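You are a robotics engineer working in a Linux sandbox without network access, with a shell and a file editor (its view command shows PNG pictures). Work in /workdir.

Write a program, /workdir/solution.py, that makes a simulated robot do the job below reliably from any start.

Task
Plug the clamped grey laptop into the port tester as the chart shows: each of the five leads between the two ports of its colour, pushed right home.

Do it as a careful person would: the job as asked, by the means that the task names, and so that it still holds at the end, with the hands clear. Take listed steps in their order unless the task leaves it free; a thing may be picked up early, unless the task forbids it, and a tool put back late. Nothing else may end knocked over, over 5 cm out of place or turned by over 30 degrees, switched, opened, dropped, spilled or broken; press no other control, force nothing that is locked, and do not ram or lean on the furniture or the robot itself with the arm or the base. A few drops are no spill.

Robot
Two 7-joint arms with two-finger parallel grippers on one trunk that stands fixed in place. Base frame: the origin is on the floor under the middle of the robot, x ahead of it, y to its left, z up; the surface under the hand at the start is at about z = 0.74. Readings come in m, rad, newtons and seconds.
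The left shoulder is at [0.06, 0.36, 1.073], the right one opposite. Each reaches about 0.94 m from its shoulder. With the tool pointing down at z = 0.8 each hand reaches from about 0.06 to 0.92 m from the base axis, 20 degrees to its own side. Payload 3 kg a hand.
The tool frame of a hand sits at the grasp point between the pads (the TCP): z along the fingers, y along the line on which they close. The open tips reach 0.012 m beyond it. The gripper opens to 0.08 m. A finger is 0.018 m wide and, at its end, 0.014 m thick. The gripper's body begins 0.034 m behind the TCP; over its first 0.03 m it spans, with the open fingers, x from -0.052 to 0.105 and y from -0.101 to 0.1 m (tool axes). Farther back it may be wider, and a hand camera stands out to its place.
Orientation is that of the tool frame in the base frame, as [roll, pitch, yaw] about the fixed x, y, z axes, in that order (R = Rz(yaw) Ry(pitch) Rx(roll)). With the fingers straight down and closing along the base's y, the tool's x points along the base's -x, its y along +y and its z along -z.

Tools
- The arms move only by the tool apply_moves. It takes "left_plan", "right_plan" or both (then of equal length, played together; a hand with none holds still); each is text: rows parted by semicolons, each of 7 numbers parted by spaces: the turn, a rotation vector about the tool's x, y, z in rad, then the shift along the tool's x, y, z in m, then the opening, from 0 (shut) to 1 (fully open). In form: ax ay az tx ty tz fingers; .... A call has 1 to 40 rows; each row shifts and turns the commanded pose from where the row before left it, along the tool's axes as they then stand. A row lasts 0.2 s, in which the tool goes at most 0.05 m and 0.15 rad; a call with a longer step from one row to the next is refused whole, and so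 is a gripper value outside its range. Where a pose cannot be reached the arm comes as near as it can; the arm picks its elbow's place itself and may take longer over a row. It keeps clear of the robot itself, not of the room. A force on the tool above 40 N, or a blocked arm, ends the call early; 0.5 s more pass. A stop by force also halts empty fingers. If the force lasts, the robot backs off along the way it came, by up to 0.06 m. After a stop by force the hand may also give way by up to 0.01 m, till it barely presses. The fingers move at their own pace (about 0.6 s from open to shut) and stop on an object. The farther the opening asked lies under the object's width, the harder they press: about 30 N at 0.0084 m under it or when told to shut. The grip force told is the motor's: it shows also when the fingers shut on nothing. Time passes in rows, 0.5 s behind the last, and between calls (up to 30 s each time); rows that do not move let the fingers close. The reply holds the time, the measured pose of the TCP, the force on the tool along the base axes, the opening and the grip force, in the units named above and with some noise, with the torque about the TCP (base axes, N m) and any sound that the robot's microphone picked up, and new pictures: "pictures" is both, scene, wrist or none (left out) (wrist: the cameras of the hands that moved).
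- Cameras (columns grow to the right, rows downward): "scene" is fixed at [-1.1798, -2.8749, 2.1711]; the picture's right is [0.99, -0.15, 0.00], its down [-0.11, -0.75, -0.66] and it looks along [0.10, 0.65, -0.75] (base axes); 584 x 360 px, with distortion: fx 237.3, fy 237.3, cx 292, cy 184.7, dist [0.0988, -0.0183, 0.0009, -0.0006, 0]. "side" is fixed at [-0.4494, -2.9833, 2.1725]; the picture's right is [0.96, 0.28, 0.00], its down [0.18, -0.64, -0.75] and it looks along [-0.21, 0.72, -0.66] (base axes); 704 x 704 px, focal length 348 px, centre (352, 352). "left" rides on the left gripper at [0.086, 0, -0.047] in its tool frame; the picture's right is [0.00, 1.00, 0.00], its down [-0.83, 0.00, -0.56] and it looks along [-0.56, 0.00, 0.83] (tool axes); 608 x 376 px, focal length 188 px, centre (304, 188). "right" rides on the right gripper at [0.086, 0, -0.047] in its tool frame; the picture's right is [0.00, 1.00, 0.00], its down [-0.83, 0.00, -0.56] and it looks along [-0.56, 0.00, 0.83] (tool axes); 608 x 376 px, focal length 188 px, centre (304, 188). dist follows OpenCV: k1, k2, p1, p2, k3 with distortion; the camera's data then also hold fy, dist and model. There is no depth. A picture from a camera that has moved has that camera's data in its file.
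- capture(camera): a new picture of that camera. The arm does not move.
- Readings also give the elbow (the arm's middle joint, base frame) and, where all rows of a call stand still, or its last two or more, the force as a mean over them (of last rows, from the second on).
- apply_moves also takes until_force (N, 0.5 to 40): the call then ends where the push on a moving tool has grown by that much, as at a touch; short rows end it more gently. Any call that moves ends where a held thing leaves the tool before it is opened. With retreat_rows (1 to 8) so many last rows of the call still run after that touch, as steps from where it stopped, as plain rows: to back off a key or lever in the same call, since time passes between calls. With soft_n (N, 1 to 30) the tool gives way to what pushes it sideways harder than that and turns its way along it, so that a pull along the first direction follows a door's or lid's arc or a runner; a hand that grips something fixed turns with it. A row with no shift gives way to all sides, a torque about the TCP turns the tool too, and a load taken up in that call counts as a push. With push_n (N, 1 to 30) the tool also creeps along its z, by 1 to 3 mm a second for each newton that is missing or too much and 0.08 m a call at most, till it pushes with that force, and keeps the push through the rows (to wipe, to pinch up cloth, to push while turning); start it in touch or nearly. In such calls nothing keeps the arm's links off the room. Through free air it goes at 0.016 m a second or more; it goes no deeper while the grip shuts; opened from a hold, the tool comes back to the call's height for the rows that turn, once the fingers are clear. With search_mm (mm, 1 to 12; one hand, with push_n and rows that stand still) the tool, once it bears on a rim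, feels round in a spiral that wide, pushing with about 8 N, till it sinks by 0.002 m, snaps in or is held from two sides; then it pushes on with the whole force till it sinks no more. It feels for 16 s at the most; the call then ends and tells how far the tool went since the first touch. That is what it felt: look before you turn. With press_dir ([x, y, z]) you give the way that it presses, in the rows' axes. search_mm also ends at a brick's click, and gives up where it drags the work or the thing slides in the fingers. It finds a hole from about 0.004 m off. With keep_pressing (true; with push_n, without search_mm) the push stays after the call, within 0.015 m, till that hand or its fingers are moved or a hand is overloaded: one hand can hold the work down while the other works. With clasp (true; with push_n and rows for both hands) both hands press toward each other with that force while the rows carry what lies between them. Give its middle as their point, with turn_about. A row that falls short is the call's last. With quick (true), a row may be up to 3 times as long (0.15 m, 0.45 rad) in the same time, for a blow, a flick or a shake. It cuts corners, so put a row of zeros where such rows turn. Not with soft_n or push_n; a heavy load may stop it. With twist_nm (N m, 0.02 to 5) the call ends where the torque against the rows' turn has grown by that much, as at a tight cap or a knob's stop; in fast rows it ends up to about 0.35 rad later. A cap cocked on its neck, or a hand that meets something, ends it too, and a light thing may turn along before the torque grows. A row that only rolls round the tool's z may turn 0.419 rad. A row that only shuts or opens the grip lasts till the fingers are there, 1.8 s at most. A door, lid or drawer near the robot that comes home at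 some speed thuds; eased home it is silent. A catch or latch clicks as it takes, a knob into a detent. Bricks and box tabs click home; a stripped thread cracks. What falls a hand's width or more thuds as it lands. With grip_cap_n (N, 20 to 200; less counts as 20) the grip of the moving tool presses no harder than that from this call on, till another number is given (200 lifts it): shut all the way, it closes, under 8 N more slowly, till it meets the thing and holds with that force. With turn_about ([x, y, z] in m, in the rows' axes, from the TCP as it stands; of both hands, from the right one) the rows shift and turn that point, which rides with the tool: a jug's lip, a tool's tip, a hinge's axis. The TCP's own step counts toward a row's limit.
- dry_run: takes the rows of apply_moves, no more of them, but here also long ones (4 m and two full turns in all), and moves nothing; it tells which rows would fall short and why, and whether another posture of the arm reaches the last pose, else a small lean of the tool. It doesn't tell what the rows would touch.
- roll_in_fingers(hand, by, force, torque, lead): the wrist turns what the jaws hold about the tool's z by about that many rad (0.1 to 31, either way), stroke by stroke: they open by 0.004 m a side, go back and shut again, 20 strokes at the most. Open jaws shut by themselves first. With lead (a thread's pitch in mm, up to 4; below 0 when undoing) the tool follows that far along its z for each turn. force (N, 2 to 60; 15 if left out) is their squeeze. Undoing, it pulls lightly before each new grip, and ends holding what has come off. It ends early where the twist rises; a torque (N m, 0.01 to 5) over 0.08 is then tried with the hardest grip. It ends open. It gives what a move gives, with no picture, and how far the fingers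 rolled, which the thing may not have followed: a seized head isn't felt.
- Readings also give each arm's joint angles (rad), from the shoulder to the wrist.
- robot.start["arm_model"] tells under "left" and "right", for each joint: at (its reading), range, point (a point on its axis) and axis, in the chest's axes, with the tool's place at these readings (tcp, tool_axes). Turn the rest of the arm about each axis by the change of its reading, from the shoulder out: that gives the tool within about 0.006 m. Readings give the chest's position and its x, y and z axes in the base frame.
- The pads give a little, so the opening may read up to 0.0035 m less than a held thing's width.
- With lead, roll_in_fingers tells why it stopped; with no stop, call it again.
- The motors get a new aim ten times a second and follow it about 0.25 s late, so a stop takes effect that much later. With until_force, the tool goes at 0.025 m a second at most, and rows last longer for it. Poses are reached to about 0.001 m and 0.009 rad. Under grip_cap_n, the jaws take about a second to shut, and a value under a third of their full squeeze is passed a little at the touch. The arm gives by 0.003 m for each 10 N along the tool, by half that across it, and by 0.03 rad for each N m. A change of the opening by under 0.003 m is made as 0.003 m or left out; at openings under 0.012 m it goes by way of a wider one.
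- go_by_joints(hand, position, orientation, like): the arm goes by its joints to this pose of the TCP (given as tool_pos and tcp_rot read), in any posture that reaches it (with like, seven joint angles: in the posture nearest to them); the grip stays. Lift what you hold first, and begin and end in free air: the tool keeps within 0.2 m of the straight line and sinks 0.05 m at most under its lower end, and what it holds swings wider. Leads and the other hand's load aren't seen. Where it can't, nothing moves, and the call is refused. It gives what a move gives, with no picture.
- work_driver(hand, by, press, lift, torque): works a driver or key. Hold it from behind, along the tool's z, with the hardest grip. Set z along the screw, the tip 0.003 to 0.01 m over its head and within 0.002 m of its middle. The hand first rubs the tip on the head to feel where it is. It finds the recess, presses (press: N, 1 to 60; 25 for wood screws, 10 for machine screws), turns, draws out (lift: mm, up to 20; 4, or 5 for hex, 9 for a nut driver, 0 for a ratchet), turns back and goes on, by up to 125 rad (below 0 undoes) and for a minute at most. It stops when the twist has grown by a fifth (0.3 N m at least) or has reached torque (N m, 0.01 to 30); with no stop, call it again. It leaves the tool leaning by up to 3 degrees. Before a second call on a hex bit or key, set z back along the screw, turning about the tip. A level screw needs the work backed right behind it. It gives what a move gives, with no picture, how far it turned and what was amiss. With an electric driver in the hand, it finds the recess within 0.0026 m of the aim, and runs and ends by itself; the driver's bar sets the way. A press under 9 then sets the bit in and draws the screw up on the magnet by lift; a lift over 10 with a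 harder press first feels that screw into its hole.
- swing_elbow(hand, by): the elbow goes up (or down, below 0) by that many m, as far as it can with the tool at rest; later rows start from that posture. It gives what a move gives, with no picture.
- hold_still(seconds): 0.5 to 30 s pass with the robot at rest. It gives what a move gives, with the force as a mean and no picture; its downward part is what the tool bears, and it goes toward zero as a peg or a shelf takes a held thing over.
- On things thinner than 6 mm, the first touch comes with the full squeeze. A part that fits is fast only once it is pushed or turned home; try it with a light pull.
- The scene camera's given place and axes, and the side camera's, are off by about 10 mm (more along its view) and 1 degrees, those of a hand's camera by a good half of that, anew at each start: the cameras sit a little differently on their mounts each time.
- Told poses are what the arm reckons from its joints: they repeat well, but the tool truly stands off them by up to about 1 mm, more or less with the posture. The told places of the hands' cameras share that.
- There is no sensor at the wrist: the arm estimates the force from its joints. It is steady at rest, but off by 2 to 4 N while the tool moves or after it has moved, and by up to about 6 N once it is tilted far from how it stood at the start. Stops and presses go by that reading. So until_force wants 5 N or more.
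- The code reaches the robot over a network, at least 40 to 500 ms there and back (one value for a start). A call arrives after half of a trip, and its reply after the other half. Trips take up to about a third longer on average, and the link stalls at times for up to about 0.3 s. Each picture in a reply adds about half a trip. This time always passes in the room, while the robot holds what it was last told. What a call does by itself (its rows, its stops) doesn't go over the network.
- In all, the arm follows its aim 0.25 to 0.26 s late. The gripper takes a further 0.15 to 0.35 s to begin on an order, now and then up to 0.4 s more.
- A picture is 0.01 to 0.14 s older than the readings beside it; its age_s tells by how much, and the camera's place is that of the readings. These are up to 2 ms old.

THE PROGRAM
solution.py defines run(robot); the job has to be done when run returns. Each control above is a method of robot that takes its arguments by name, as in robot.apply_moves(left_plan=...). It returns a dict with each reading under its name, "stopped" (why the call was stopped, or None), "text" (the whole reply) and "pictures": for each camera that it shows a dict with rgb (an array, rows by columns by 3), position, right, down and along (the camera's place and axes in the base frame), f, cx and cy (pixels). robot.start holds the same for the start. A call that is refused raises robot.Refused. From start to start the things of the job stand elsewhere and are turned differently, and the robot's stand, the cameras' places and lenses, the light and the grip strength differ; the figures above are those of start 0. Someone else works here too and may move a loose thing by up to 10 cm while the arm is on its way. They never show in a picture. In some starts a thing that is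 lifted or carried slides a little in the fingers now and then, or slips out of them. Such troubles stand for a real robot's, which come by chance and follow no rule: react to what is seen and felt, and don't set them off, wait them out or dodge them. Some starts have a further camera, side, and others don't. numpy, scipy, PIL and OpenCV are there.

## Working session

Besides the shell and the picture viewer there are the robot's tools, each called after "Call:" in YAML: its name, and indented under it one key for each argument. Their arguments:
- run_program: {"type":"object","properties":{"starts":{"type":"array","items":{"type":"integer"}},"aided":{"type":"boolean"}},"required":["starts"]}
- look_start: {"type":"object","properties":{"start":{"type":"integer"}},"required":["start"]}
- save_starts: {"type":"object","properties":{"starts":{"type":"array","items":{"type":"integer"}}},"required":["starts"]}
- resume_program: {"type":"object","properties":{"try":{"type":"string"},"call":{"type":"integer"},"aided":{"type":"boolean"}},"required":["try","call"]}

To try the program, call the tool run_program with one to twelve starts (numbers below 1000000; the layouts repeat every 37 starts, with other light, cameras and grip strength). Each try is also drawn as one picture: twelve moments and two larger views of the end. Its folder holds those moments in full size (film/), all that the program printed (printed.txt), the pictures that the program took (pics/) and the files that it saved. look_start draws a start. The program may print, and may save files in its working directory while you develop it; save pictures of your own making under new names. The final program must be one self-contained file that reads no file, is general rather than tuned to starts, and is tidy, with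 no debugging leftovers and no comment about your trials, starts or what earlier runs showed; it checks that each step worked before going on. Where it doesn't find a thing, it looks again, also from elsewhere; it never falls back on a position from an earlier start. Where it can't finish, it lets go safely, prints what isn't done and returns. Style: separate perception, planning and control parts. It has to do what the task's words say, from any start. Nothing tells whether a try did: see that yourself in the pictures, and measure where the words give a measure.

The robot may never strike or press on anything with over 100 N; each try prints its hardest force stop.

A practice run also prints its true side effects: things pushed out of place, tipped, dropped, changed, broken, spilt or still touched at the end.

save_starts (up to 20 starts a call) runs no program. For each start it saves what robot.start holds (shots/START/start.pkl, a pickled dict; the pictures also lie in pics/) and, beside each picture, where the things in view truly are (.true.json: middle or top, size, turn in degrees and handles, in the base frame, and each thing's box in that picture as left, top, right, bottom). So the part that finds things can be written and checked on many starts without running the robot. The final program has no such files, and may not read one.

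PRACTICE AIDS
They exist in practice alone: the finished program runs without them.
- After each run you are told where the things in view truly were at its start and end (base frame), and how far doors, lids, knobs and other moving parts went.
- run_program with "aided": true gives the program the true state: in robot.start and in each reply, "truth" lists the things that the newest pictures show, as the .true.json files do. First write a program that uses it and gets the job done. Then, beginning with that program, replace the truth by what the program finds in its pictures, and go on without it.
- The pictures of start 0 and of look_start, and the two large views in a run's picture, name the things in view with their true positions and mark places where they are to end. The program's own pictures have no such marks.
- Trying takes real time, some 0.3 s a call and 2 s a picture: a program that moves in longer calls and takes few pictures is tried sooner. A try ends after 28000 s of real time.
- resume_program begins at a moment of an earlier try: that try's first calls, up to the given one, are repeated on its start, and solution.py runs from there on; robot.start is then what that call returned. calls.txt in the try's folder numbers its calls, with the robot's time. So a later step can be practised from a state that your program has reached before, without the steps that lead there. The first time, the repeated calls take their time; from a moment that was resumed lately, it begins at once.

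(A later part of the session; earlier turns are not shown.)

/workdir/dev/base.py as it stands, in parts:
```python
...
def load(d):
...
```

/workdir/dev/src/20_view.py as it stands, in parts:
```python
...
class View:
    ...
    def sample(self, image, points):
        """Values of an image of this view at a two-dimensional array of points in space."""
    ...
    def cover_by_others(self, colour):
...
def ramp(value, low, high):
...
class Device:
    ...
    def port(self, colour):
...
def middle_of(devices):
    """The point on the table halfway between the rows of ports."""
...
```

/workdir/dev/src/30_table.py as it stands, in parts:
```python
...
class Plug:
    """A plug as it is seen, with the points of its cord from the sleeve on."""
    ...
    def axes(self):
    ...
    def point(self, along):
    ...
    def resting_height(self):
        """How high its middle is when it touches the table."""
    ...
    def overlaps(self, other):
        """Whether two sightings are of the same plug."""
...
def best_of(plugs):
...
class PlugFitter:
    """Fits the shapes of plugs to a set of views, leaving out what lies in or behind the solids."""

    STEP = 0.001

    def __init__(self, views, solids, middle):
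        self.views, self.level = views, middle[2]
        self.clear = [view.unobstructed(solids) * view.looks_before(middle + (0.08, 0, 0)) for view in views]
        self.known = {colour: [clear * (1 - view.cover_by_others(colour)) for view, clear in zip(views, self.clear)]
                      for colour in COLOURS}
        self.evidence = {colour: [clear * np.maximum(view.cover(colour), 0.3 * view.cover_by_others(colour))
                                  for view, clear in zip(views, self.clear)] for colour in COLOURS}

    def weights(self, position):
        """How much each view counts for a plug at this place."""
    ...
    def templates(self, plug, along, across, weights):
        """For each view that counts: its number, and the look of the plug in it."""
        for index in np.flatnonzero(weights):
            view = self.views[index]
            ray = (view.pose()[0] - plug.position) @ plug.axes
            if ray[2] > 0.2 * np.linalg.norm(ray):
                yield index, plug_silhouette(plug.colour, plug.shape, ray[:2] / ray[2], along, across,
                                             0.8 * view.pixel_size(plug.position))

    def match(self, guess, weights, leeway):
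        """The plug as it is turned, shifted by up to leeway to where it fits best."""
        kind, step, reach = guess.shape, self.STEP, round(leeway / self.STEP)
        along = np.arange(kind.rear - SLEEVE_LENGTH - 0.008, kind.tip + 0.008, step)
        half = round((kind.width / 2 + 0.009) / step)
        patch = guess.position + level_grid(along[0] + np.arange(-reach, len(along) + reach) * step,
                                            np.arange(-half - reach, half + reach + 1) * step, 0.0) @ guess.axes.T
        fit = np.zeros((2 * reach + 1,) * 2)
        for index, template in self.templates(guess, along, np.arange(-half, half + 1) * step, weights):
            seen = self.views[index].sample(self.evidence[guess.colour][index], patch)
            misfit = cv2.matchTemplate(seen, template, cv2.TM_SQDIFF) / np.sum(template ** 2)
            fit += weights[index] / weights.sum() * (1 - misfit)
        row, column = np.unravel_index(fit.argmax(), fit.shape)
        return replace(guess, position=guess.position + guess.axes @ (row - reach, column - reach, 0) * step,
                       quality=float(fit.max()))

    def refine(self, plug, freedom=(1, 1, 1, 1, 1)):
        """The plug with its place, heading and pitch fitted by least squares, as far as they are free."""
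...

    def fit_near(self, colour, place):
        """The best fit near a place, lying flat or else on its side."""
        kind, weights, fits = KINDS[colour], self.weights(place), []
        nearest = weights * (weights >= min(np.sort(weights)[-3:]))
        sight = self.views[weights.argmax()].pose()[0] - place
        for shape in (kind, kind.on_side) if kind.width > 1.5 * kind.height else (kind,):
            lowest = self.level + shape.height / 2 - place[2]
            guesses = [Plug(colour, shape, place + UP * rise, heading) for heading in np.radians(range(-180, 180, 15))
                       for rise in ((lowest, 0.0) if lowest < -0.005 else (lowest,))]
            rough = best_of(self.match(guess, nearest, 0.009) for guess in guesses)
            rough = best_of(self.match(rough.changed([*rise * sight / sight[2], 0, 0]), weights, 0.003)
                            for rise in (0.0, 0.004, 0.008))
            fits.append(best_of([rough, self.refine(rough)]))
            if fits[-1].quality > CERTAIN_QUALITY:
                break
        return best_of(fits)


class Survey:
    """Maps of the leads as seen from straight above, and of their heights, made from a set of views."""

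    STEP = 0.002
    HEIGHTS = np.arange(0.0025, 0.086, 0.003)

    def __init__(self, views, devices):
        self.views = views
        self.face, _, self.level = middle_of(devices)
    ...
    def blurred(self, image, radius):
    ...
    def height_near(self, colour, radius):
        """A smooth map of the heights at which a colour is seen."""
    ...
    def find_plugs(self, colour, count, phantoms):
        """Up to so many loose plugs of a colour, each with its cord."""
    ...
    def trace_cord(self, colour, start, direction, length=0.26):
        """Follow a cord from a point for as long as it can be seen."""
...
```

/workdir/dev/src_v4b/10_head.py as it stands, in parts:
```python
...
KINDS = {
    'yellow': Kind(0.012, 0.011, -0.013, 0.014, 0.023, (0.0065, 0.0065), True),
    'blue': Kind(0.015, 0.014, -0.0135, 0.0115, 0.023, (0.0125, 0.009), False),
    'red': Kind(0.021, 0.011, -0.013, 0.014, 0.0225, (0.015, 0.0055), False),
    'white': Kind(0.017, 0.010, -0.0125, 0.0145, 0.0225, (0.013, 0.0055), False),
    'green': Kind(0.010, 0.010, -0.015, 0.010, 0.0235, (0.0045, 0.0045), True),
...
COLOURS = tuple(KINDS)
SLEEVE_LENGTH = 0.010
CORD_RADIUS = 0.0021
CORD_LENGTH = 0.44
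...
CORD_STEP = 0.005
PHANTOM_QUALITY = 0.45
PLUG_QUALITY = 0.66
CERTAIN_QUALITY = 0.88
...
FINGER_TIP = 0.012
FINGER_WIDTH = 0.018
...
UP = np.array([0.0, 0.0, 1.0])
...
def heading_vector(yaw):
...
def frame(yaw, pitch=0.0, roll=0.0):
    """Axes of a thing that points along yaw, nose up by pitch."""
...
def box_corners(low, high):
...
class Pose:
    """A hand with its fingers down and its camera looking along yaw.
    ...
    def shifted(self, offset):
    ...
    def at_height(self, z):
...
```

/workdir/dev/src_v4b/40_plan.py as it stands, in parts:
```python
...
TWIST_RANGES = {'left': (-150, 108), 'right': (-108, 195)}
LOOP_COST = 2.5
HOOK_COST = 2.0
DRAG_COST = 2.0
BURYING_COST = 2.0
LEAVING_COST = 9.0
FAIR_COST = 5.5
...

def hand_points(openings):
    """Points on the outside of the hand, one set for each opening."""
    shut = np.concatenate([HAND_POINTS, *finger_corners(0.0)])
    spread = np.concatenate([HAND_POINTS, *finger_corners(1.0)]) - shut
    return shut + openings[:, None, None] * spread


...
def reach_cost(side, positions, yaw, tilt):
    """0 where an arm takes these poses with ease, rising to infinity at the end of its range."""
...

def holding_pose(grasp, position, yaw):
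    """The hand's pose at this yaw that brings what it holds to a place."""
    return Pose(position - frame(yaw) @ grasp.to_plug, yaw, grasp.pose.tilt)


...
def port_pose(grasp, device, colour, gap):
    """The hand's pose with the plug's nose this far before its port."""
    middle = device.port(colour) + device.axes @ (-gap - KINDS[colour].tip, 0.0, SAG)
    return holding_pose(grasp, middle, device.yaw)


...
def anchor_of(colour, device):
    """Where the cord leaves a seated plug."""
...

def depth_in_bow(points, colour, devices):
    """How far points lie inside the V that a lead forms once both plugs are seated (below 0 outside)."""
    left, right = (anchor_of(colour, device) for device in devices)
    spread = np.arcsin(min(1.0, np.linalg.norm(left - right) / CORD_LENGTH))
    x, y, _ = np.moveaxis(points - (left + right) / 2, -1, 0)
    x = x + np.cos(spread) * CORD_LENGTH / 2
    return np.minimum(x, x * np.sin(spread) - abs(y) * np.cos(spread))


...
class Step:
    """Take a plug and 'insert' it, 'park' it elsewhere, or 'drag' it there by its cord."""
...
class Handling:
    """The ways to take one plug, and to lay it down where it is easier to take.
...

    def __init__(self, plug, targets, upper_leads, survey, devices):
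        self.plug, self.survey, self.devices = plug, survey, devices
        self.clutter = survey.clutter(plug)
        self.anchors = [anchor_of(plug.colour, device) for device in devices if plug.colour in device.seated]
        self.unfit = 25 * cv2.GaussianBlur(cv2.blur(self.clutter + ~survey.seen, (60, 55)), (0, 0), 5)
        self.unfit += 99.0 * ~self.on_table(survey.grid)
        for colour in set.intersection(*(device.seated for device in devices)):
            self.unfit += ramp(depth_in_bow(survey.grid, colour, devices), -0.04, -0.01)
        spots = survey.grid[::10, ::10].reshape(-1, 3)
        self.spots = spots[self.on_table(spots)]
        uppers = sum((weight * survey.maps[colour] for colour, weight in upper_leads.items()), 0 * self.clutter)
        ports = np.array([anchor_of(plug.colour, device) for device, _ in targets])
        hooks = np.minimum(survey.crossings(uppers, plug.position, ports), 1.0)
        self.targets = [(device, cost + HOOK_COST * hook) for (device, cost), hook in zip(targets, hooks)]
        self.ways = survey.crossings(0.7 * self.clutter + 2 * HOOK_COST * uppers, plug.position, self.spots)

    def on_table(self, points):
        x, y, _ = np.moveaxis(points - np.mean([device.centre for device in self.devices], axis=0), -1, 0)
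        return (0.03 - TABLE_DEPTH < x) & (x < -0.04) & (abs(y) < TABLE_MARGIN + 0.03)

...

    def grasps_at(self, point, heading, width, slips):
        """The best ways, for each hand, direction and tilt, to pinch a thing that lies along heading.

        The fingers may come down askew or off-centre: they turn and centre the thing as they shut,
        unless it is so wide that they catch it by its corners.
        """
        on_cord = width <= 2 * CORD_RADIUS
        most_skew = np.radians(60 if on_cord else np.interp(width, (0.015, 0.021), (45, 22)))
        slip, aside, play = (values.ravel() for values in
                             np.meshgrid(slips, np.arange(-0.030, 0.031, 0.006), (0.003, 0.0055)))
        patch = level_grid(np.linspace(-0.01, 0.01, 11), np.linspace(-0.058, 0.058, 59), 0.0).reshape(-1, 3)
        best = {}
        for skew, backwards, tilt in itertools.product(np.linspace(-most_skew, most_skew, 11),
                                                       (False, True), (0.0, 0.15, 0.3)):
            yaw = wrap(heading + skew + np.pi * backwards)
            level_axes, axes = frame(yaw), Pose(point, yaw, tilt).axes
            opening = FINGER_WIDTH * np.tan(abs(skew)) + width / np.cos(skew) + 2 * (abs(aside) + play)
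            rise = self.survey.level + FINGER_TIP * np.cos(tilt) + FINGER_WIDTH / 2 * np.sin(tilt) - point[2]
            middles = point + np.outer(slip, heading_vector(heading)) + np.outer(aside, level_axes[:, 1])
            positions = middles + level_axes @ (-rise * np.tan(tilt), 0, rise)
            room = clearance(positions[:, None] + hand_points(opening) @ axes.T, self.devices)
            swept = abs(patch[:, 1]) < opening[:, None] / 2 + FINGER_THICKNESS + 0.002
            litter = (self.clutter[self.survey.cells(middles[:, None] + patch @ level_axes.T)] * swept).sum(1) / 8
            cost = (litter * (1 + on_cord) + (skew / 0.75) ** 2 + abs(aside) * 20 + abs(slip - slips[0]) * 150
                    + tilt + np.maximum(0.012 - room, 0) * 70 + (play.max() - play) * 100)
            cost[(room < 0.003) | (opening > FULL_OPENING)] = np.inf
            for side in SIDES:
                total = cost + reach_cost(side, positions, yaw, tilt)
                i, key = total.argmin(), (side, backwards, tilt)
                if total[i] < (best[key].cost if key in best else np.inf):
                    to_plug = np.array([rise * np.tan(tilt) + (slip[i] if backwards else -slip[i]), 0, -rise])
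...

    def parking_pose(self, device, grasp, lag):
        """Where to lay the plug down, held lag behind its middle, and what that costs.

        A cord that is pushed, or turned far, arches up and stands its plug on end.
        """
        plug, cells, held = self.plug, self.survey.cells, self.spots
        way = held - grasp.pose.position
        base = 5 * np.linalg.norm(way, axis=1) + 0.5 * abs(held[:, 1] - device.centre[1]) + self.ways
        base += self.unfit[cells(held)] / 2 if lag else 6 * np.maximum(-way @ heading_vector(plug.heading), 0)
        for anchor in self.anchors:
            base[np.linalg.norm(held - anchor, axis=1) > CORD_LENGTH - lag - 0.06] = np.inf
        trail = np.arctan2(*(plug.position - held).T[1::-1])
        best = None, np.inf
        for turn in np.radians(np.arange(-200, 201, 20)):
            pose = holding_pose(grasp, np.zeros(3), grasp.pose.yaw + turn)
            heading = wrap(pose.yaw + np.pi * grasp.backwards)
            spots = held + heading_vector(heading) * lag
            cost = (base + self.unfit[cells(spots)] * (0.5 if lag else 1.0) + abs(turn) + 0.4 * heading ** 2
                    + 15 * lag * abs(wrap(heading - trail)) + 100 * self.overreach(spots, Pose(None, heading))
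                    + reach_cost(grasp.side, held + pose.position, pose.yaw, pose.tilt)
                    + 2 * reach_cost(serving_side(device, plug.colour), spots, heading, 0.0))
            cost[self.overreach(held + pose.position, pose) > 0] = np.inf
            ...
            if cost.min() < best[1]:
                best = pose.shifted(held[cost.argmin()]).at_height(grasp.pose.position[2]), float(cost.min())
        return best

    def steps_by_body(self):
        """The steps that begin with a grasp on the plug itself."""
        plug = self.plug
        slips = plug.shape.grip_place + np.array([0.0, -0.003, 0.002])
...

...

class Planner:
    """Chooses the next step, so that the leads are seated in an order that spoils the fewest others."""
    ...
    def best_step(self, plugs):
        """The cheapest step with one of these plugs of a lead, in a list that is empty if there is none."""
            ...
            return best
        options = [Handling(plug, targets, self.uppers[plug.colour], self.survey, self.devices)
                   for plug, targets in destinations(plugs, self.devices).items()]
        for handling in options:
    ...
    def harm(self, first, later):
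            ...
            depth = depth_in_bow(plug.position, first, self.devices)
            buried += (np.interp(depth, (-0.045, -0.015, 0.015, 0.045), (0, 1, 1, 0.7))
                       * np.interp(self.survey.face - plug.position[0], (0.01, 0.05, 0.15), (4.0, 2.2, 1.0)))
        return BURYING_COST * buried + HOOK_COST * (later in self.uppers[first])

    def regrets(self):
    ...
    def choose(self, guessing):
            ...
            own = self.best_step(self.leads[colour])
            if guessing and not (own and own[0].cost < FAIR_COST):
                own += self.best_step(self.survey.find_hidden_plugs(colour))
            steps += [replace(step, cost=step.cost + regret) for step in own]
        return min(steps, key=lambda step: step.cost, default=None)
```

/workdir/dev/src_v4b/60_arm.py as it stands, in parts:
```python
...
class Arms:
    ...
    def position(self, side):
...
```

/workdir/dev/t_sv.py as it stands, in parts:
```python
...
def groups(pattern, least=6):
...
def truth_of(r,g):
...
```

View /workdir/view/a.png

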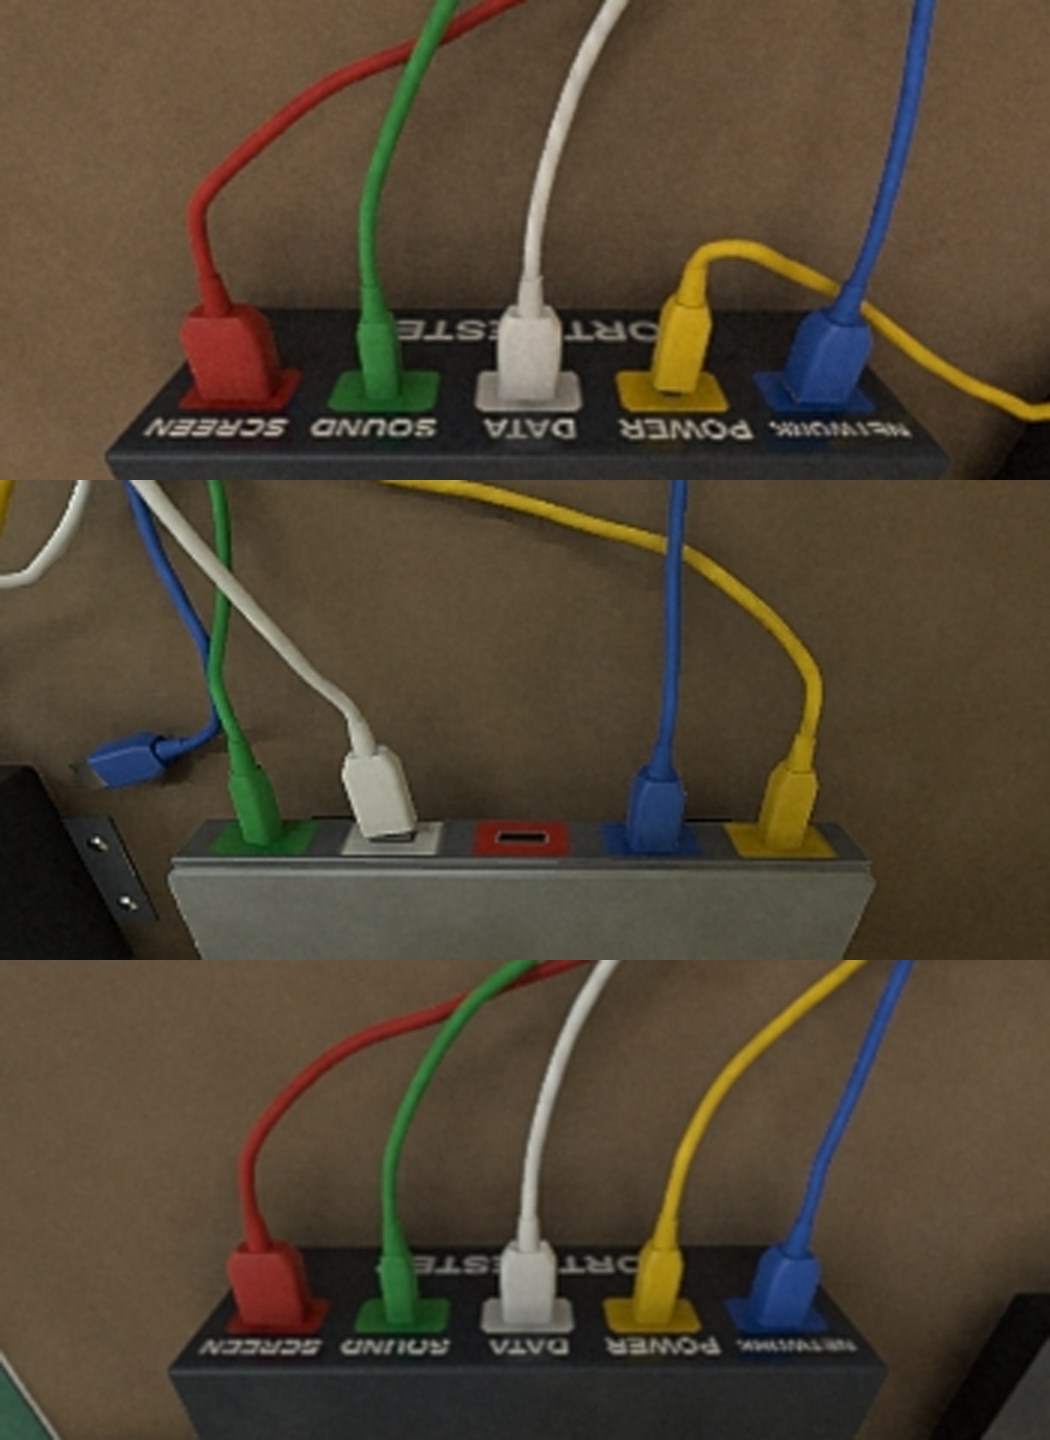

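```bash
cd /workdir; cat >> dev/src/30_table.py <<'E'

    def find_hidden_plugs(self, colour, anchors):
        """Guesses at plugs that can't be made out: one at each end of a cord that isn't at a seated plug."""
        ridge, kind = self.blurred(self.maps[colour], 0.0015), KINDS[colour]
        directions = np.radians(np.arange(0, 180, 10))
        lines = np.array([np.outer(np.arange(-0.01, 0.0101, 0.002), heading_vector(way)) for way in directions])
        plugs = []
        for _ in range(6):
            _, peak, _, (column, row) = cv2.minMaxLoc(ridge)
            if peak < 0.4:
                break
            seed = self.grid[row, column]
            direction = directions[ridge[self.cells(seed + lines)].mean(1).argmax()]
            forth, back = (self.trace_cord(colour, seed, direction + turn, CORD_LENGTH) for turn in (0, np.pi))
            piece = np.r_[back[:0:-1], forth]
            self.paint(ridge, piece, 0.025, 0)
            for cord in (piece, piece[::-1]) if len(piece) > 14 else ():
                if all(np.linalg.norm((cord[0] - anchor)[:2]) > 0.07 for anchor in anchors):
                    heading = np.arctan2(*(cord[0] - cord[6])[1::-1])
                    plugs.append(Plug(colour, kind, cord[2], heading, cord=cord[6:], hidden=True))
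        return plugs

    def lies_across(self, upper, lower):
        """Whether one lead hangs over another, or hides a bit of it while it goes on at both sides."""
        cover, below = self.maps[upper], self.maps[lower]
        rise = self.height_near(upper, 0.004) - self.height_near(lower, 0.004)
        if np.sum((np.minimum(cover, below) > 0.5) & (rise > 0.005)) > 1:
            return True
        near = (self.blurred(below, 0.005) > 0.08) & (cover > below + 0.3) & (rise > -0.004)
        rays = np.array([np.outer(np.arange(0.006, 0.0141, 0.002), heading_vector(way))
                         for way in np.radians(np.arange(0, 180, 10))])
        sides = [below[self.cells(self.grid[near][:, None, None] + sign * rays)].mean(-1) for sign in (1, -1)]
        return bool(np.any(np.minimum(*sides) * (cover - below)[near][:, None] > 0.4))

    def crossings(self, cover, start, ends):
        """About how many of the cords in a map lie across the straight ways from one point to others."""
        ways = self.cells(np.linspace(start, ends, 120))
        lengths = np.linalg.norm((ends - start)[:, :2], axis=1)
        return self.blurred(cover, 0.002)[ways].mean(0) * lengths / (2 * CORD_RADIUS)

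    def paint(self, image, line, width, value):
        cells = np.int32(np.c_[self.cells(np.array(line))[::-1]])
        cv2.polylines(image, [cells], False, value, round(width / self.STEP))

    def paint_plug(self, image, plug, margin, value):
        kind = plug.shape
        corners = box_corners((kind.rear - margin, -kind.width / 2 - margin, 0),
                              (kind.tip + margin, kind.width / 2 + margin, 0)) @ plug.axes.T + plug.position
        cells = 8 * (corners[:, 1::-1] - self.corner[::-1]) / self.STEP
        cv2.fillConvexPoly(image, cv2.convexHull(np.int32(cells)), value, shift=3)

    def clutter(self, plugs, taken, stretch, floor=0.0):
        """A map of what is in the way above a height, apart from one plug and a stretch of its cord.

        Cords that hang in the air count for more, since they catch on the fingers, and plugs most of all.
        """
        maps = {colour: cover * (self.heights[colour] > floor) * (1 + 0.7 * ramp(self.heights[colour], 0.012, 0.024))
                for colour, cover in self.maps.items()}
        self.paint(maps[taken.colour], stretch, 0.012, 0)
        for plug in {*plugs, taken}:
            self.paint_plug(maps[plug.colour], plug, 0.006, 0)
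            self.paint(maps['white'], [plug.point(plug.shape.front), plug.point(plug.shape.tip)], 0.018, 0)
        clutter = np.max(list(maps.values()), axis=0)
        for plug in plugs:
            if plug.position[2] + plug.shape.height > self.level + floor:
                self.paint_plug(clutter, plug, -0.001, 2.5)
        return clutter


def seating_gaps(view, device, middle):
    """From a view along the face: how much farther out than most of the others each plug stands."""
    fitter, gaps = PlugFitter([view], [], middle + (1, 0, 0)), {}
    for colour in device.seated:
        home = Plug(colour, KINDS[colour], device.port(colour) - device.axes[:, 0] * KINDS[colour].front, device.yaw)
        seen = fitter.refine(fitter.match(home, fitter.weights(home.position), 0.004), freedom=(1, 1, 0, 1, 0))
        gaps[colour] = (home.position - seen.position) @ device.axes[:, 0]
    usual = np.percentile(list(gaps.values()), 35)
    return {colour: gap - usual for colour, gap in gaps.items()}
E
python3 dev/t_sv.py 1
```

```text
385
runs/024_start7 56 1.8 3.0 wanted 5 found 3
  white q0.85 err [ 0.2 -2.1  0.4] pitch 1 true 0 z 5
  green q0.97 err [-0.9 -1.5  0.3] pitch -2 true 0 z 5
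  green q0.96 err [-0.2 -1.3  0.1] pitch 0 true 1 z 5
runs/024_start12 206 1.8 2.0 wanted 3 found 2
  white q0.71 err [ 1.4 -0.2  2.4] pitch -13 true 0 z 6
  green q0.72 err [ 0.5 -1.4 -0. ] pitch 0 true 0 z 5
runs/025_start2 380 1.9 4.4 wanted 4 found 4
  blue q0.88 err [1.4 1.7 0.3] pitch 0 true -2 z 7
  blue q0.72 err [ 0.1  0.6 -0.1] pitch -5 true -30 z 15
  red q0.67 err [2.6 1.5 3.8] pitch 0 true -11 z 10
  white q0.73 err [ 1.2 -0.5  0.8] pitch -16 true -13 z 8
runs/023_start4 381 1.8 1.5 wanted 1 found 0
```

View /workdir/view/a.png

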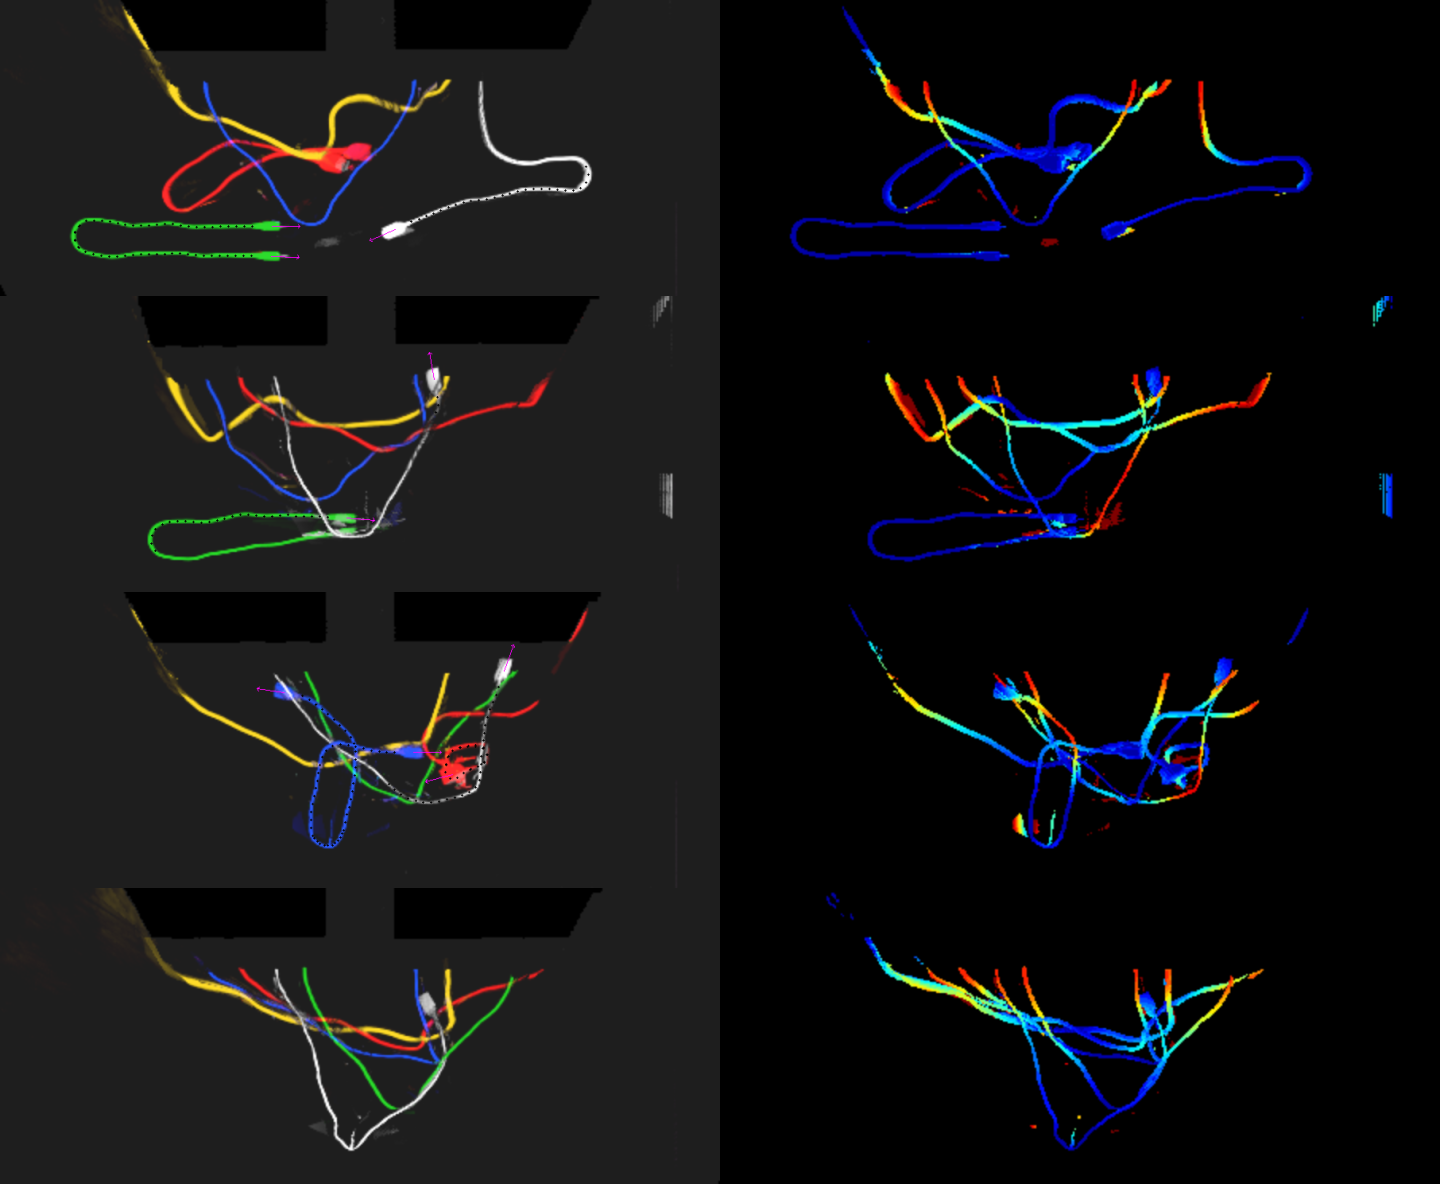

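```bash
cd /workdir; python3 - <<'E'
p='/workdir/dev/src/30_table.py'; s=open(p).read()
s=s.replace('''        self.known = {colour: [clear * (1 - view.cover_by_others(colour)) for view, clear in zip(views, self.clear)]
                      for colour in COLOURS}
        self.evidence = {colour: [clear * np.maximum(view.cover(colour), 0.3 * view.cover_by_others(colour))
                                  for view, clear in zip(views, self.clear)] for colour in COLOURS}
''','''        self.known = {colour: [clear * (1 - view.cover_by_others(colour)) for view, clear in zip(views, self.clear)]
                      for colour in COLOURS}
''')
s=s.replace('''            seen = self.views[index].sample(self.evidence[guess.colour][index], patch)
            misfit = cv2.matchTemplate(seen, template, cv2.TM_SQDIFF) / np.sum(template ** 2)
            fit += weights[index] / weights.sum() * (1 - misfit)
''','''            view = self.views[index]
            seen = view.sample(view.cover(guess.colour), patch) * view.sample(self.clear[index], patch)
            hidden = 1 - view.sample(self.known[guess.colour][index], patch)
            misfit = (cv2.matchTemplate(seen, template, cv2.TM_SQDIFF)
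                      - self.EXCUSE * cv2.matchTemplate(hidden * (1 - seen) ** 2, template ** 2, cv2.TM_CCORR))
            fit += weights[index] / weights.sum() * (1 - misfit / np.sum(template ** 2))
''')
s=s.replace('''    STEP = 0.001

    def __init__(self, views, solids, middle):''','''    STEP = 0.001
    EXCUSE = 0.7

    def __init__(self, views, solids, middle):''')
open(p,'w').write(s)
E
cat > dev/t_recall.py <<'E'
exec(open('/workdir/dev/t_sv.py').read().split("if __name__")[0])
PLUG_QUALITY=0.5
for a in sys.argv[2:]: exec(a)
G=list(groups('runs/02[2-5]_*'))[::7]; rows=[]; missed=[]
for d,g in G:
    r,view,devs=load(d); D=devs(g[0]); sv=Survey([view(i) for i in g],D); T=truth_of(r,g)
    T=[q for q in T if not any(q[0] in x.seated and np.linalg.norm(x.port(q[0])-q[1])<0.025 for x in D)]
    P=[p for c in COLOURS for p in sv.find_plugs(c,sum(c not in x.seated for x in D),[])]
    for p in P:
        Q=[q for q in T if q[0]==p.colour]
        q=min(Q,key=lambda q:np.linalg.norm(q[1]-p.position)) if Q else None
        e=np.linalg.norm(q[1]-p.position)*1000 if Q else 999
        rows.append((d[5:],g[0],p.colour,p.quality,e,np.degrees(p.pitch),q[3]-90 if Q else 0))
    missed+=[(d[5:],g[0],q[0],q[3]-90,(q[1]-middle_of(D)).round(3)) for q in T if not any(p.colour==q[0] and np.linalg.norm(q[1]-p.position)<0.005 for p in P)]
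A=np.array([r[3:] for r in rows]); print(sys.argv[2:],'found',len(A),'missed',len(missed))
for lo,hi in ((.5,.6),(.6,.66),(.66,.7),(.7,.75),(.75,.8),(.8,.88),(.88,1)):
    m=(A[:,0]>=lo)&(A[:,0]<hi); ok=m&(A[:,1]<5); print(lo,'good',ok.sum(),'5-10',(m&(A[:,1]>=5)&(A[:,1]<10)).sum(),'bad',(m&(A[:,1]>=10)).sum(),'pitch rms %.1f'%np.sqrt(np.mean((A[ok,2]-A[ok,3])**2)))
pickle.dump((rows,missed),open('/tmp/rec%s.pkl'%sys.argv[1],'wb'))
E
export OMP_NUM_THREADS=1 OPENBLAS_NUM_THREADS=1; python3 dev/t_recall.py 1 > /tmp/a1 2>&1 & python3 dev/t_recall.py 2 PlugFitter.EXCUSE=0.85 > /tmp/a2 2>&1; wait; cat /tmp/a1 /tmp/a2 | grep -v Warn
```

```text
[] found 193 missed 18
0.5 good 5 5-10 2 bad 4 pitch rms 6.4
0.6 good 12 5-10 0 bad 2 pitch rms 7.7
0.66 good 8 5-10 1 bad 1 pitch rms 3.0
0.7 good 20 5-10 1 bad 1 pitch rms 9.6
0.75 good 11 5-10 0 bad 0 pitch rms 4.8
0.8 good 25 5-10 0 bad 0 pitch rms 2.7
0.88 good 98 5-10 1 bad 1 pitch rms 2.0
['PlugFitter.EXCUSE=0.85'] found 194 missed 20
0.5 good 5 5-10 1 bad 5 pitch rms 6.4
0.6 good 12 5-10 0 bad 2 pitch rms 7.9
0.66 good 3 5-10 1 bad 0 pitch rms 3.3
0.7 good 19 5-10 1 bad 1 pitch rms 7.8
0.75 good 12 5-10 1 bad 2 pitch rms 4.3
0.8 good 25 5-10 0 bad 1 pitch rms 2.7
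0.88 good 101 5-10 1 bad 1 pitch rms 2.0
```

```bash
cd /workdir; python3 - <<'E'
import pickle,numpy as np
rows,missed=pickle.load(open('/tmp/rec1.pkl','rb'))
for r in rows:
    if r[4]>=5 or (r[3]>0.6 and abs(r[5]-r[6])>9): print(r[:3],np.round(r[3:],2))
for m in missed: print('miss',m)
E
```

```text
('022_start32', 122, 'green') [  0.62 157.62  -1.57 -17.  ]
('023_start10', 63, 'white') [0.59 7.97 0.   0.  ]
('023_start10', 169, 'white') [ 0.72 41.5  -5.15 -3.  ]
('023_start10', 248, 'white') [ 0.53 87.96  0.    0.  ]
('023_start10', 318, 'white') [  0.55  44.07   0.   -59.  ]
('023_start4', 64, 'white') [ 0.53 48.64  0.    0.  ]
('023_start4', 325, 'white') [0.67 5.75 7.7  3.  ]
('023_start4', 401, 'white') [  0.62   4.46   0.   -13.  ]
('024_start12', 143, 'white') [  0.7    2.25 -11.56   0.  ]
('024_start12', 206, 'white') [  0.71   2.54 -11.75   0.  ]
('024_start12', 269, 'white') [  0.72   2.21 -11.48   0.  ]
('024_start12', 409, 'white') [  0.56   9.38  10.24 -32.  ]
('024_start26', 104, 'red') [ 0.68 41.    0.   25.  ]
('024_start26', 179, 'white') [0.74 5.66 0.   0.  ]
('024_start32', 89, 'blue') [  0.91   5.92  -6.33 -23.  ]
('025_start0', 353, 'yellow') [  0.94  11.62 -13.05  13.  ]
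('025_start2', 168, 'red') [  0.72   1.3   -7.84 -30.  ]
('025_start2', 231, 'red') [  0.74   4.1   -7.   -33.  ]
('025_start2', 305, 'red') [  0.65   3.3   -6.7  -28.  ]
('025_start2', 371, 'blue') [  0.72   1.37 -17.46 -30.  ]
('025_start2', 371, 'white') [  0.56  11.13   0.   -44.  ]
('025_start2', 468, 'blue') [  0.77   2.19 -11.57 -26.  ]
('025_start2', 555, 'white') [  0.64  21.57 -10.11 -43.  ]
miss ('022_start12', 58, 'green', 0, array([-0.215,  0.021,  0.006]))
miss ('022_start32', 122, 'green', -17, array([-0.103, -0.061,  0.007]))
miss ('023_start10', 63, 'white', -9, array([-0.207,  0.022,  0.007]))
miss ('023_start10', 169, 'white', -3, array([-0.045,  0.183,  0.009]))
miss ('023_start10', 248, 'white', 0, array([-0.045,  0.201,  0.009]))
miss ('023_start10', 318, 'white', -59, array([-0.062,  0.211,  0.021]))
miss ('023_start10', 455, 'white', -25, array([-0.095,  0.083,  0.014]))
miss ('023_start4', 64, 'white', 0, array([-0.23 , -0.094,  0.004]))
miss ('023_start4', 260, 'white', -26, array([-0.069, -0.048,  0.013]))
miss ('023_start4', 325, 'white', 3, array([-0.121, -0.058,  0.018]))
miss ('024_start12', 409, 'white', -32, array([-0.137,  0.054,  0.013]))
miss ('024_start12', 409, 'white', 13, array([-0.123,  0.057,  0.021]))
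miss ('024_start26', 104, 'red', 25, array([0.005, 0.156, 0.012]))
miss ('024_start26', 179, 'white', 0, array([-0.199, -0.129,  0.004]))
miss ('024_start32', 89, 'blue', -23, array([-0.032,  0.199,  0.014]))
miss ('025_start0', 353, 'yellow', 13, array([-0.021, -0.1  ,  0.008]))
miss ('025_start2', 371, 'white', -44, array([-0.065, -0.2  ,  0.019]))
miss ('025_start2', 555, 'white', -43, array([-0.076, -0.141,  0.018]))
```

```bash
cd /workdir; python3 - <<'E'
def edit(name, *pairs):
    p='/workdir/dev/src/'+name; s=open(p).read()
    for a,b in pairs:
        assert s.count(a)==1,(name,a,s.count(a)); s=s.replace(a,b)
    open(p,'w').write(s)
open('/workdir/dev/ed.py','w').write('''def edit(name, *pairs):
    p='/workdir/dev/src/'+name if '/' not in name else name; s=open(p).read()
    for a,b in pairs:
        assert s.count(a)==1,(name,a,s.count(a)); s=s.replace(a,b)
    open(p,'w').write(s)
def between(name, a, b, new):
    p='/workdir/dev/src/'+name; s=open(p).read(); i=s.index(a); j=s.index(b,i) if b else len(s)
    open(p,'w').write(s[:i]+new+s[j:])
''')
exec(open('/workdir/dev/ed.py').read())
edit('10_head.py',('PLUG_QUALITY = 0.66','PLUG_QUALITY = 0.62'))
between('30_table.py','    def fit_near(self','class Survey:','''    def rested(self, plug, gap=0.0):
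        """The plug moved along the line of sight until it is so far above the table."""
        sight = self.views[self.weights(plug.position).argmax()].pose()[0] - plug.position
        rise = self.level + plug.resting_height() + gap - plug.position[2]
        return replace(plug, position=plug.position + rise * sight / sight[2])

    def settled(self, plug):
        """The plug taken to be level, and to touch the table, where it nearly does."""
        plug = replace(plug, pitch=plug.pitch if abs(plug.pitch) > 0.09 else 0.0)
        return self.rested(plug) if plug.position[2] < self.level + plug.resting_height() + 0.002 else plug

    def fit_near(self, colour, place):
        """The best fit near a place, lying flat or else on its side."""
        kind, weights, fits = KINDS[colour], self.weights(place), []
        nearest = weights * (weights >= min(np.sort(weights)[-3:]))
        for shape in (kind, kind.on_side) if kind.width > 1.5 * kind.height else (kind,):
            heights = {self.level + shape.height / 2} | ({place[2]} if place[2] > self.level + 0.01 else set())
            rough = best_of(self.match(Plug(colour, shape, np.r_[place[:2], z], heading), nearest, 0.009)
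                            for heading in np.radians(range(-180, 180, 15)) for z in heights)
            guesses = [self.rested(replace(rough, pitch=pitch), gap)
                       for pitch in (0.0, 0.3, -0.3, -0.6) for gap in (0.0, 0.005)]
            rough = best_of(self.match(guess, weights, 0.005) for guess in [rough, *guesses])
            fits.append(best_of([rough, self.refine(rough)]))
            if fits[-1].quality > CERTAIN_QUALITY:
                break
        return self.settled(best_of(fits))


''')
edit('40_plan.py',
('''LOOP_COST = 2.5
HOOK_COST = 2.0
DRAG_COST = 2.0
BURYING_COST = 2.0
''','''PORT_TILTS = (-0.1, 0.5)
LOOP_COST = 2.5
HOOK_COST = 2.0
DRAG_COST = 2.0
BURYING_COST = 3.0
'''),
('''def hand_points(openings):''','''def grasp_height(level, tilt, z=0.0):
    """The height of the TCP for taking a thing at z: the tips go well past it, or else down to the table."""
    return max(level, z - 0.008) + FINGER_TIP * np.cos(tilt) + FINGER_WIDTH / 2 * np.sin(tilt)


def hand_points(openings):'''),
('''def holding_pose(grasp, position, yaw):
    """The hand's pose at this yaw that brings what it holds to a place."""
    return Pose(position - frame(yaw) @ grasp.to_plug, yaw, grasp.pose.tilt)
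''','''def levelled_grasp(grasp, pitch):
    """The hold on a pitched plug with the hand tilted to level it, and the pitch that is left."""
    turn = np.clip(grasp.pose.tilt - pitch, *PORT_TILTS) - grasp.pose.tilt
    pose = replace(grasp.pose, tilt=grasp.pose.tilt + turn)
    return replace(grasp, pose=pose, to_plug=frame(0.0, turn) @ grasp.to_plug), pitch + turn
'''),
('''    return holding_pose(grasp, middle, device.yaw)
''','''    return Pose(middle - device.axes @ grasp.to_plug, device.yaw, grasp.pose.tilt)
'''),
('''def depth_in_bow(points''','''def tightness(colour, devices):
    """1 for a lead with ample slack between its ports, and up to 2 for one that is nearly taut there."""
    left, right = (anchor_of(colour, device) for device in devices)
    return np.interp(np.linalg.norm(left - right) / CORD_LENGTH, (0.6, 0.9), (1.0, 2.0))


def depth_in_bow(points'''))
between('40_plan.py','    def __init__(self, plug, targets, upper_leads','    def on_table(self','''    def __init__(self, plug, targets, upper_leads, plugs, survey, devices):
        self.plug, self.survey, self.devices = plug, survey, devices
        self.others = [other for other in plugs if not other.overlaps(plug) or other.colour != plug.colour]
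        self.anchors = [anchor_of(plug.colour, device) for device in devices if plug.colour in device.seated]
        leads = np.minimum(survey.clutter(self.others, plug, plug.cord), 1.0)
        self.unfit = 25 * survey.blurred(cv2.blur(leads + ~survey.seen, (30, 28)), 0.005)
        self.unfit += 99.0 * ~self.on_table(survey.grid)
        for colour in set.intersection(*(device.seated for device in devices)):
            self.unfit += ramp(depth_in_bow(survey.grid, colour, devices), -0.04, -0.01)
        spots = survey.grid[::5, ::5].reshape(-1, 3)
        self.spots = spots[self.on_table(spots)]
        self.uppers = sum((weight * survey.maps[colour] for colour, weight in upper_leads.items()), 0 * leads)
        self.barriers = 0.7 * leads + 2 * HOOK_COST * self.uppers
        ports = np.array([anchor_of(plug.colour, device) for device, _ in targets])
        hooks = np.minimum(survey.crossings(self.uppers, plug.position, ports), 1.0)
        self.targets = [(device, cost, HOOK_COST * tightness(plug.colour, devices) * hook)
                        for (device, cost), hook in zip(targets, hooks)]

''')
edit('40_plan.py',
('def grasps_at(self, point, heading, width, slips):','def grasps_at(self, point, heading, width, slips, clutter):'),
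('''            rise = self.survey.level + FINGER_TIP * np.cos(tilt) + FINGER_WIDTH / 2 * np.sin(tilt) - point[2]
''','''            rise = grasp_height(self.survey.level, tilt, point[2]) - point[2]
'''),
('(self.clutter[self.survey.cells(middles','(clutter[self.survey.cells(middles'),
('def parking_pose(self, device, grasp, lag):','def parking_pose(self, device, grasp, lag, ways):'),
('device.centre[1]) + self.ways','device.centre[1]) + ways'),
('''            pose = holding_pose(grasp, np.zeros(3), grasp.pose.yaw + turn)
''','''            pose = Pose(UP * grasp_height(0.0, grasp.pose.tilt), grasp.pose.yaw + turn, grasp.pose.tilt)
'''),
('''pose.shifted(held[cost.argmin()]).at_height(grasp.pose.position[2]), float(cost.min())''','''pose.shifted(held[cost.argmin()]), float(cost.min())'''))
between('40_plan.py','    def steps_by_body(self):','class Planner:','''    def floor(self, point):
        """The height above the table under which things stay below the fingers that take a point."""
        return point[2] - self.survey.level - 0.012

    def steps_by_body(self):
        """The steps that begin with a grasp on the plug itself."""
        plug, survey = self.plug, self.survey
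        slips = plug.shape.grip_place + np.array([0.0, -0.003, 0.002])
        clutter = survey.clutter(self.others, plug, [plug.position, *plug.cord[:5]], self.floor(plug.position))
        ways = survey.crossings(self.barriers, plug.position, self.spots)
        for grasp in self.grasps_at(plug.position, plug.heading, plug.shape.width, slips, clutter):
            for device, choice, hook in self.targets:
                parking, cost = self.parking_pose(device, grasp, 0.0, ways)
                yield Step('park', plug, device, grasp, parking, choice + hook + grasp.cost + 1.2 + 0.3 * cost)
                if not grasp.backwards:
                    held, pitch = levelled_grasp(grasp, plug.pitch)
                    pose = port_pose(held, device, plug.colour, -0.015)
                    cost = float(reach_cost(grasp.side, pose.position, pose.yaw, pose.tilt)) + 3 * abs(pitch)
                    yield Step('insert', plug, device, grasp, parking, choice + hook + grasp.cost + cost)

    def steps_by_cord(self, index):
        """The steps that begin with a grasp on one point of the plug's cord.

        From beyond the leads that lie across it, the plug is drawn out from under them.
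        """
        plug, survey, point = self.plug, self.survey, self.plug.cord[index]
        device, choice, hook = min(self.targets, key=lambda target: target[1])
        lag = SLEEVE_LENGTH - plug.shape.rear + index * CORD_STEP
        run = plug.cord[index - 2] - plug.cord[index + 2]
        under = self.uppers[survey.cells(np.r_[[plug.position], plug.cord])] > 0.2
        choice += hook * (under[index:].any() or not under.any())
        hanging = sum(max(0.0, 0.14 - np.linalg.norm(point - anchor)) for anchor in self.anchors)
        clutter = survey.clutter([plug, *self.others], plug, plug.cord[max(0, index - 6):index + 7], self.floor(point))
        ways = survey.crossings(self.barriers, point, self.spots)
        for grasp in self.grasps_at(point, np.arctan2(run[1], run[0]), 2 * CORD_RADIUS, (0.0,), clutter):
            parking, cost = self.parking_pose(device, grasp, lag, ways)
            yield Step('drag', plug, device, grasp, parking,
                       choice + grasp.cost + DRAG_COST + 8 * lag + 40 * hanging + 0.3 * cost)


''')
edit('40_plan.py',
('''        options = [Handling(plug, targets, self.uppers[plug.colour], self.survey, self.devices)
''','''        known = sum(self.leads.values(), [])
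        options = [Handling(plug, targets, self.uppers[plug.colour], known, self.survey, self.devices)
'''),
('(0, 1, 1, 0.7))','(0, 1, 1, 0.6))'),
('''        return BURYING_COST * buried + HOOK_COST * (later in self.uppers[first])
''','''        return BURYING_COST * tightness(later, self.devices) * buried + HOOK_COST * (later in self.uppers[first])
'''),
('''            if guessing and not (own and own[0].cost < FAIR_COST):
                own += self.best_step(self.survey.find_hidden_plugs(colour))
''','''            if guessing and (not own or self.unseen[colour] and own[0].cost > FAIR_COST):
                anchors = [anchor_of(colour, device) for device in self.devices if colour in device.seated]
                own += self.best_step(self.survey.find_hidden_plugs(colour, anchors))
'''))
E
cat dev/t_order.py | head -40; cat dev/exp_shed.py | head -60; grep -n "" runs/024_start9/calls.txt | sed -n '1,3p'; awk '$0 ~ /27[0-9]\.|28[0-9]\.|29[0-9]\./' runs/024_start9/calls.txt | cut -c1-110 | head -30
```

```text
exec(open('/workdir/dev/lib.py').read())
def span(c,D):
    l,r=(d.port(c)-d.axes[:,0]*0.037 for d in D); s=np.linspace(0,1,41)[:,None]
    depth=np.sqrt(max(0,0.45**2-np.sum((l-r)**2))*3/16)
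    return (l+s*(r-l)-4*depth*s*(1-s)*np.array([1,0,0]))[:,:2]
def sd(sp,p):
    d=np.linalg.norm(sp-p[:2],axis=1).min(); inside=sp[-1,1]<p[1]<sp[0,1] and p[0]>np.interp(p[1],sp[::-1,1],sp[::-1,0])
    return -d if inside else d
def bur(sp,p):
    d=sd(sp,p); return np.interp(d,(-0.07,-0.03,0.025,0.045),(0.5,1,1,0))
tot=[];ims=[]
for s in range(37):
    st=pickle.load(open(f'/workdir/shots/{s}/start.pkl','rb')); D=None
    T={}
    for f in glob.glob(f'/workdir/shots/{s}/pics/*.true.json'):
        t=json.load(open(f))
        for c,p,*_ in true_plugs(t): T[c,tuple(p)]=p
    rows=[]
    for side in SIDES:
        v=View(st['pictures'][side],Camera()); v.camera.table_rgb=measure_table_colour(v); rows+=[find_port_rows(v)]
    D=[r for r in rows if len(r)==2]
    if not D: print(s,'no rows'); continue
    D=D[0]
    if abs(D[0].centre[1]-D[1].centre[1]-.305)>.02 or abs(D[0].centre[0]-D[1].centre[0])>.02: print(s,'bad rows'); continue
    P={c:[p for (k,_),p in T.items() if k==c] for c in COLOURS}
    B={(a,b):[bur(span(a,D),p) for p in P[b]] for a in COLOURS for b in COLOURS if a!=b}
    def cost(o): return sum(max(B[a,b][k] for a in o[:i]) for i,b in enumerate(o) if i for k in range(len(P[b])))
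    def n(o,th): return sum(max(B[a,b][k] for a in o[:i])>th for i,b in enumerate(o) if i for k in range(len(P[b])))
    best=min(itertools.permutations(COLOURS),key=cost); old=tuple(sorted(COLOURS,key=lambda c:-max([p[0] for p in P[c]],default=0)))
    tot.append((int(n(best,.6)),int(n(best,.3)),int(n(old,.6)),len(T)))
    print(s,''.join(c[0] for c in best),tot[-1],end=' | ')
print(np.mean(tot,0))
def note(*a): pass
def run(robot):
    arms = Arms(robot)
    side = min(SIDES, key=lambda s: arms.position(s)[2]); arms.opening[side] = 0.0
    def rep(tag):
        r = robot.capture(camera=side); th = r['truth']; th = th['things'] if isinstance(th, dict) else th
        print(tag, [(t['name'].split()[0], t['top_z']) for t in th if t['name'].endswith('lead') and t['name'][0] == 'g'], arms.reading['stopped'])
    rep('start'); print(arms.position(side))
    arms.loosen(side); rep('loose')
    arms.set_opening(side, 0.04); rep('open')
    p = arms.pose(side)
    arms.move(side, p.shifted(UP * 0.03), step=0.02); rep('up3')
    arms.move(side, p.shifted(UP * 0.06), step=0.02); rep('up6')
    arms.move(side, p.shifted(UP * 0.1), step=0.02); rep('up10')
1:1 1.7 s apply_moves
2:2 2.1 s capture
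3:3 2.7 s capture
120 271.2 s apply_moves
121 272.5 s apply_moves
122 276.7 s apply_moves
123 279.4 s apply_moves
124 283.2 s apply_moves
125 285.8 s apply_moves
126 287.5 s apply_moves
127 289.4 s apply_moves
128 291.4 s apply_moves
129 293.9 s go_by_joints
130 295.4 s go_by_joints
131 295.7 s capture
132 296.3 s capture
133 299.4 s apply_moves
```

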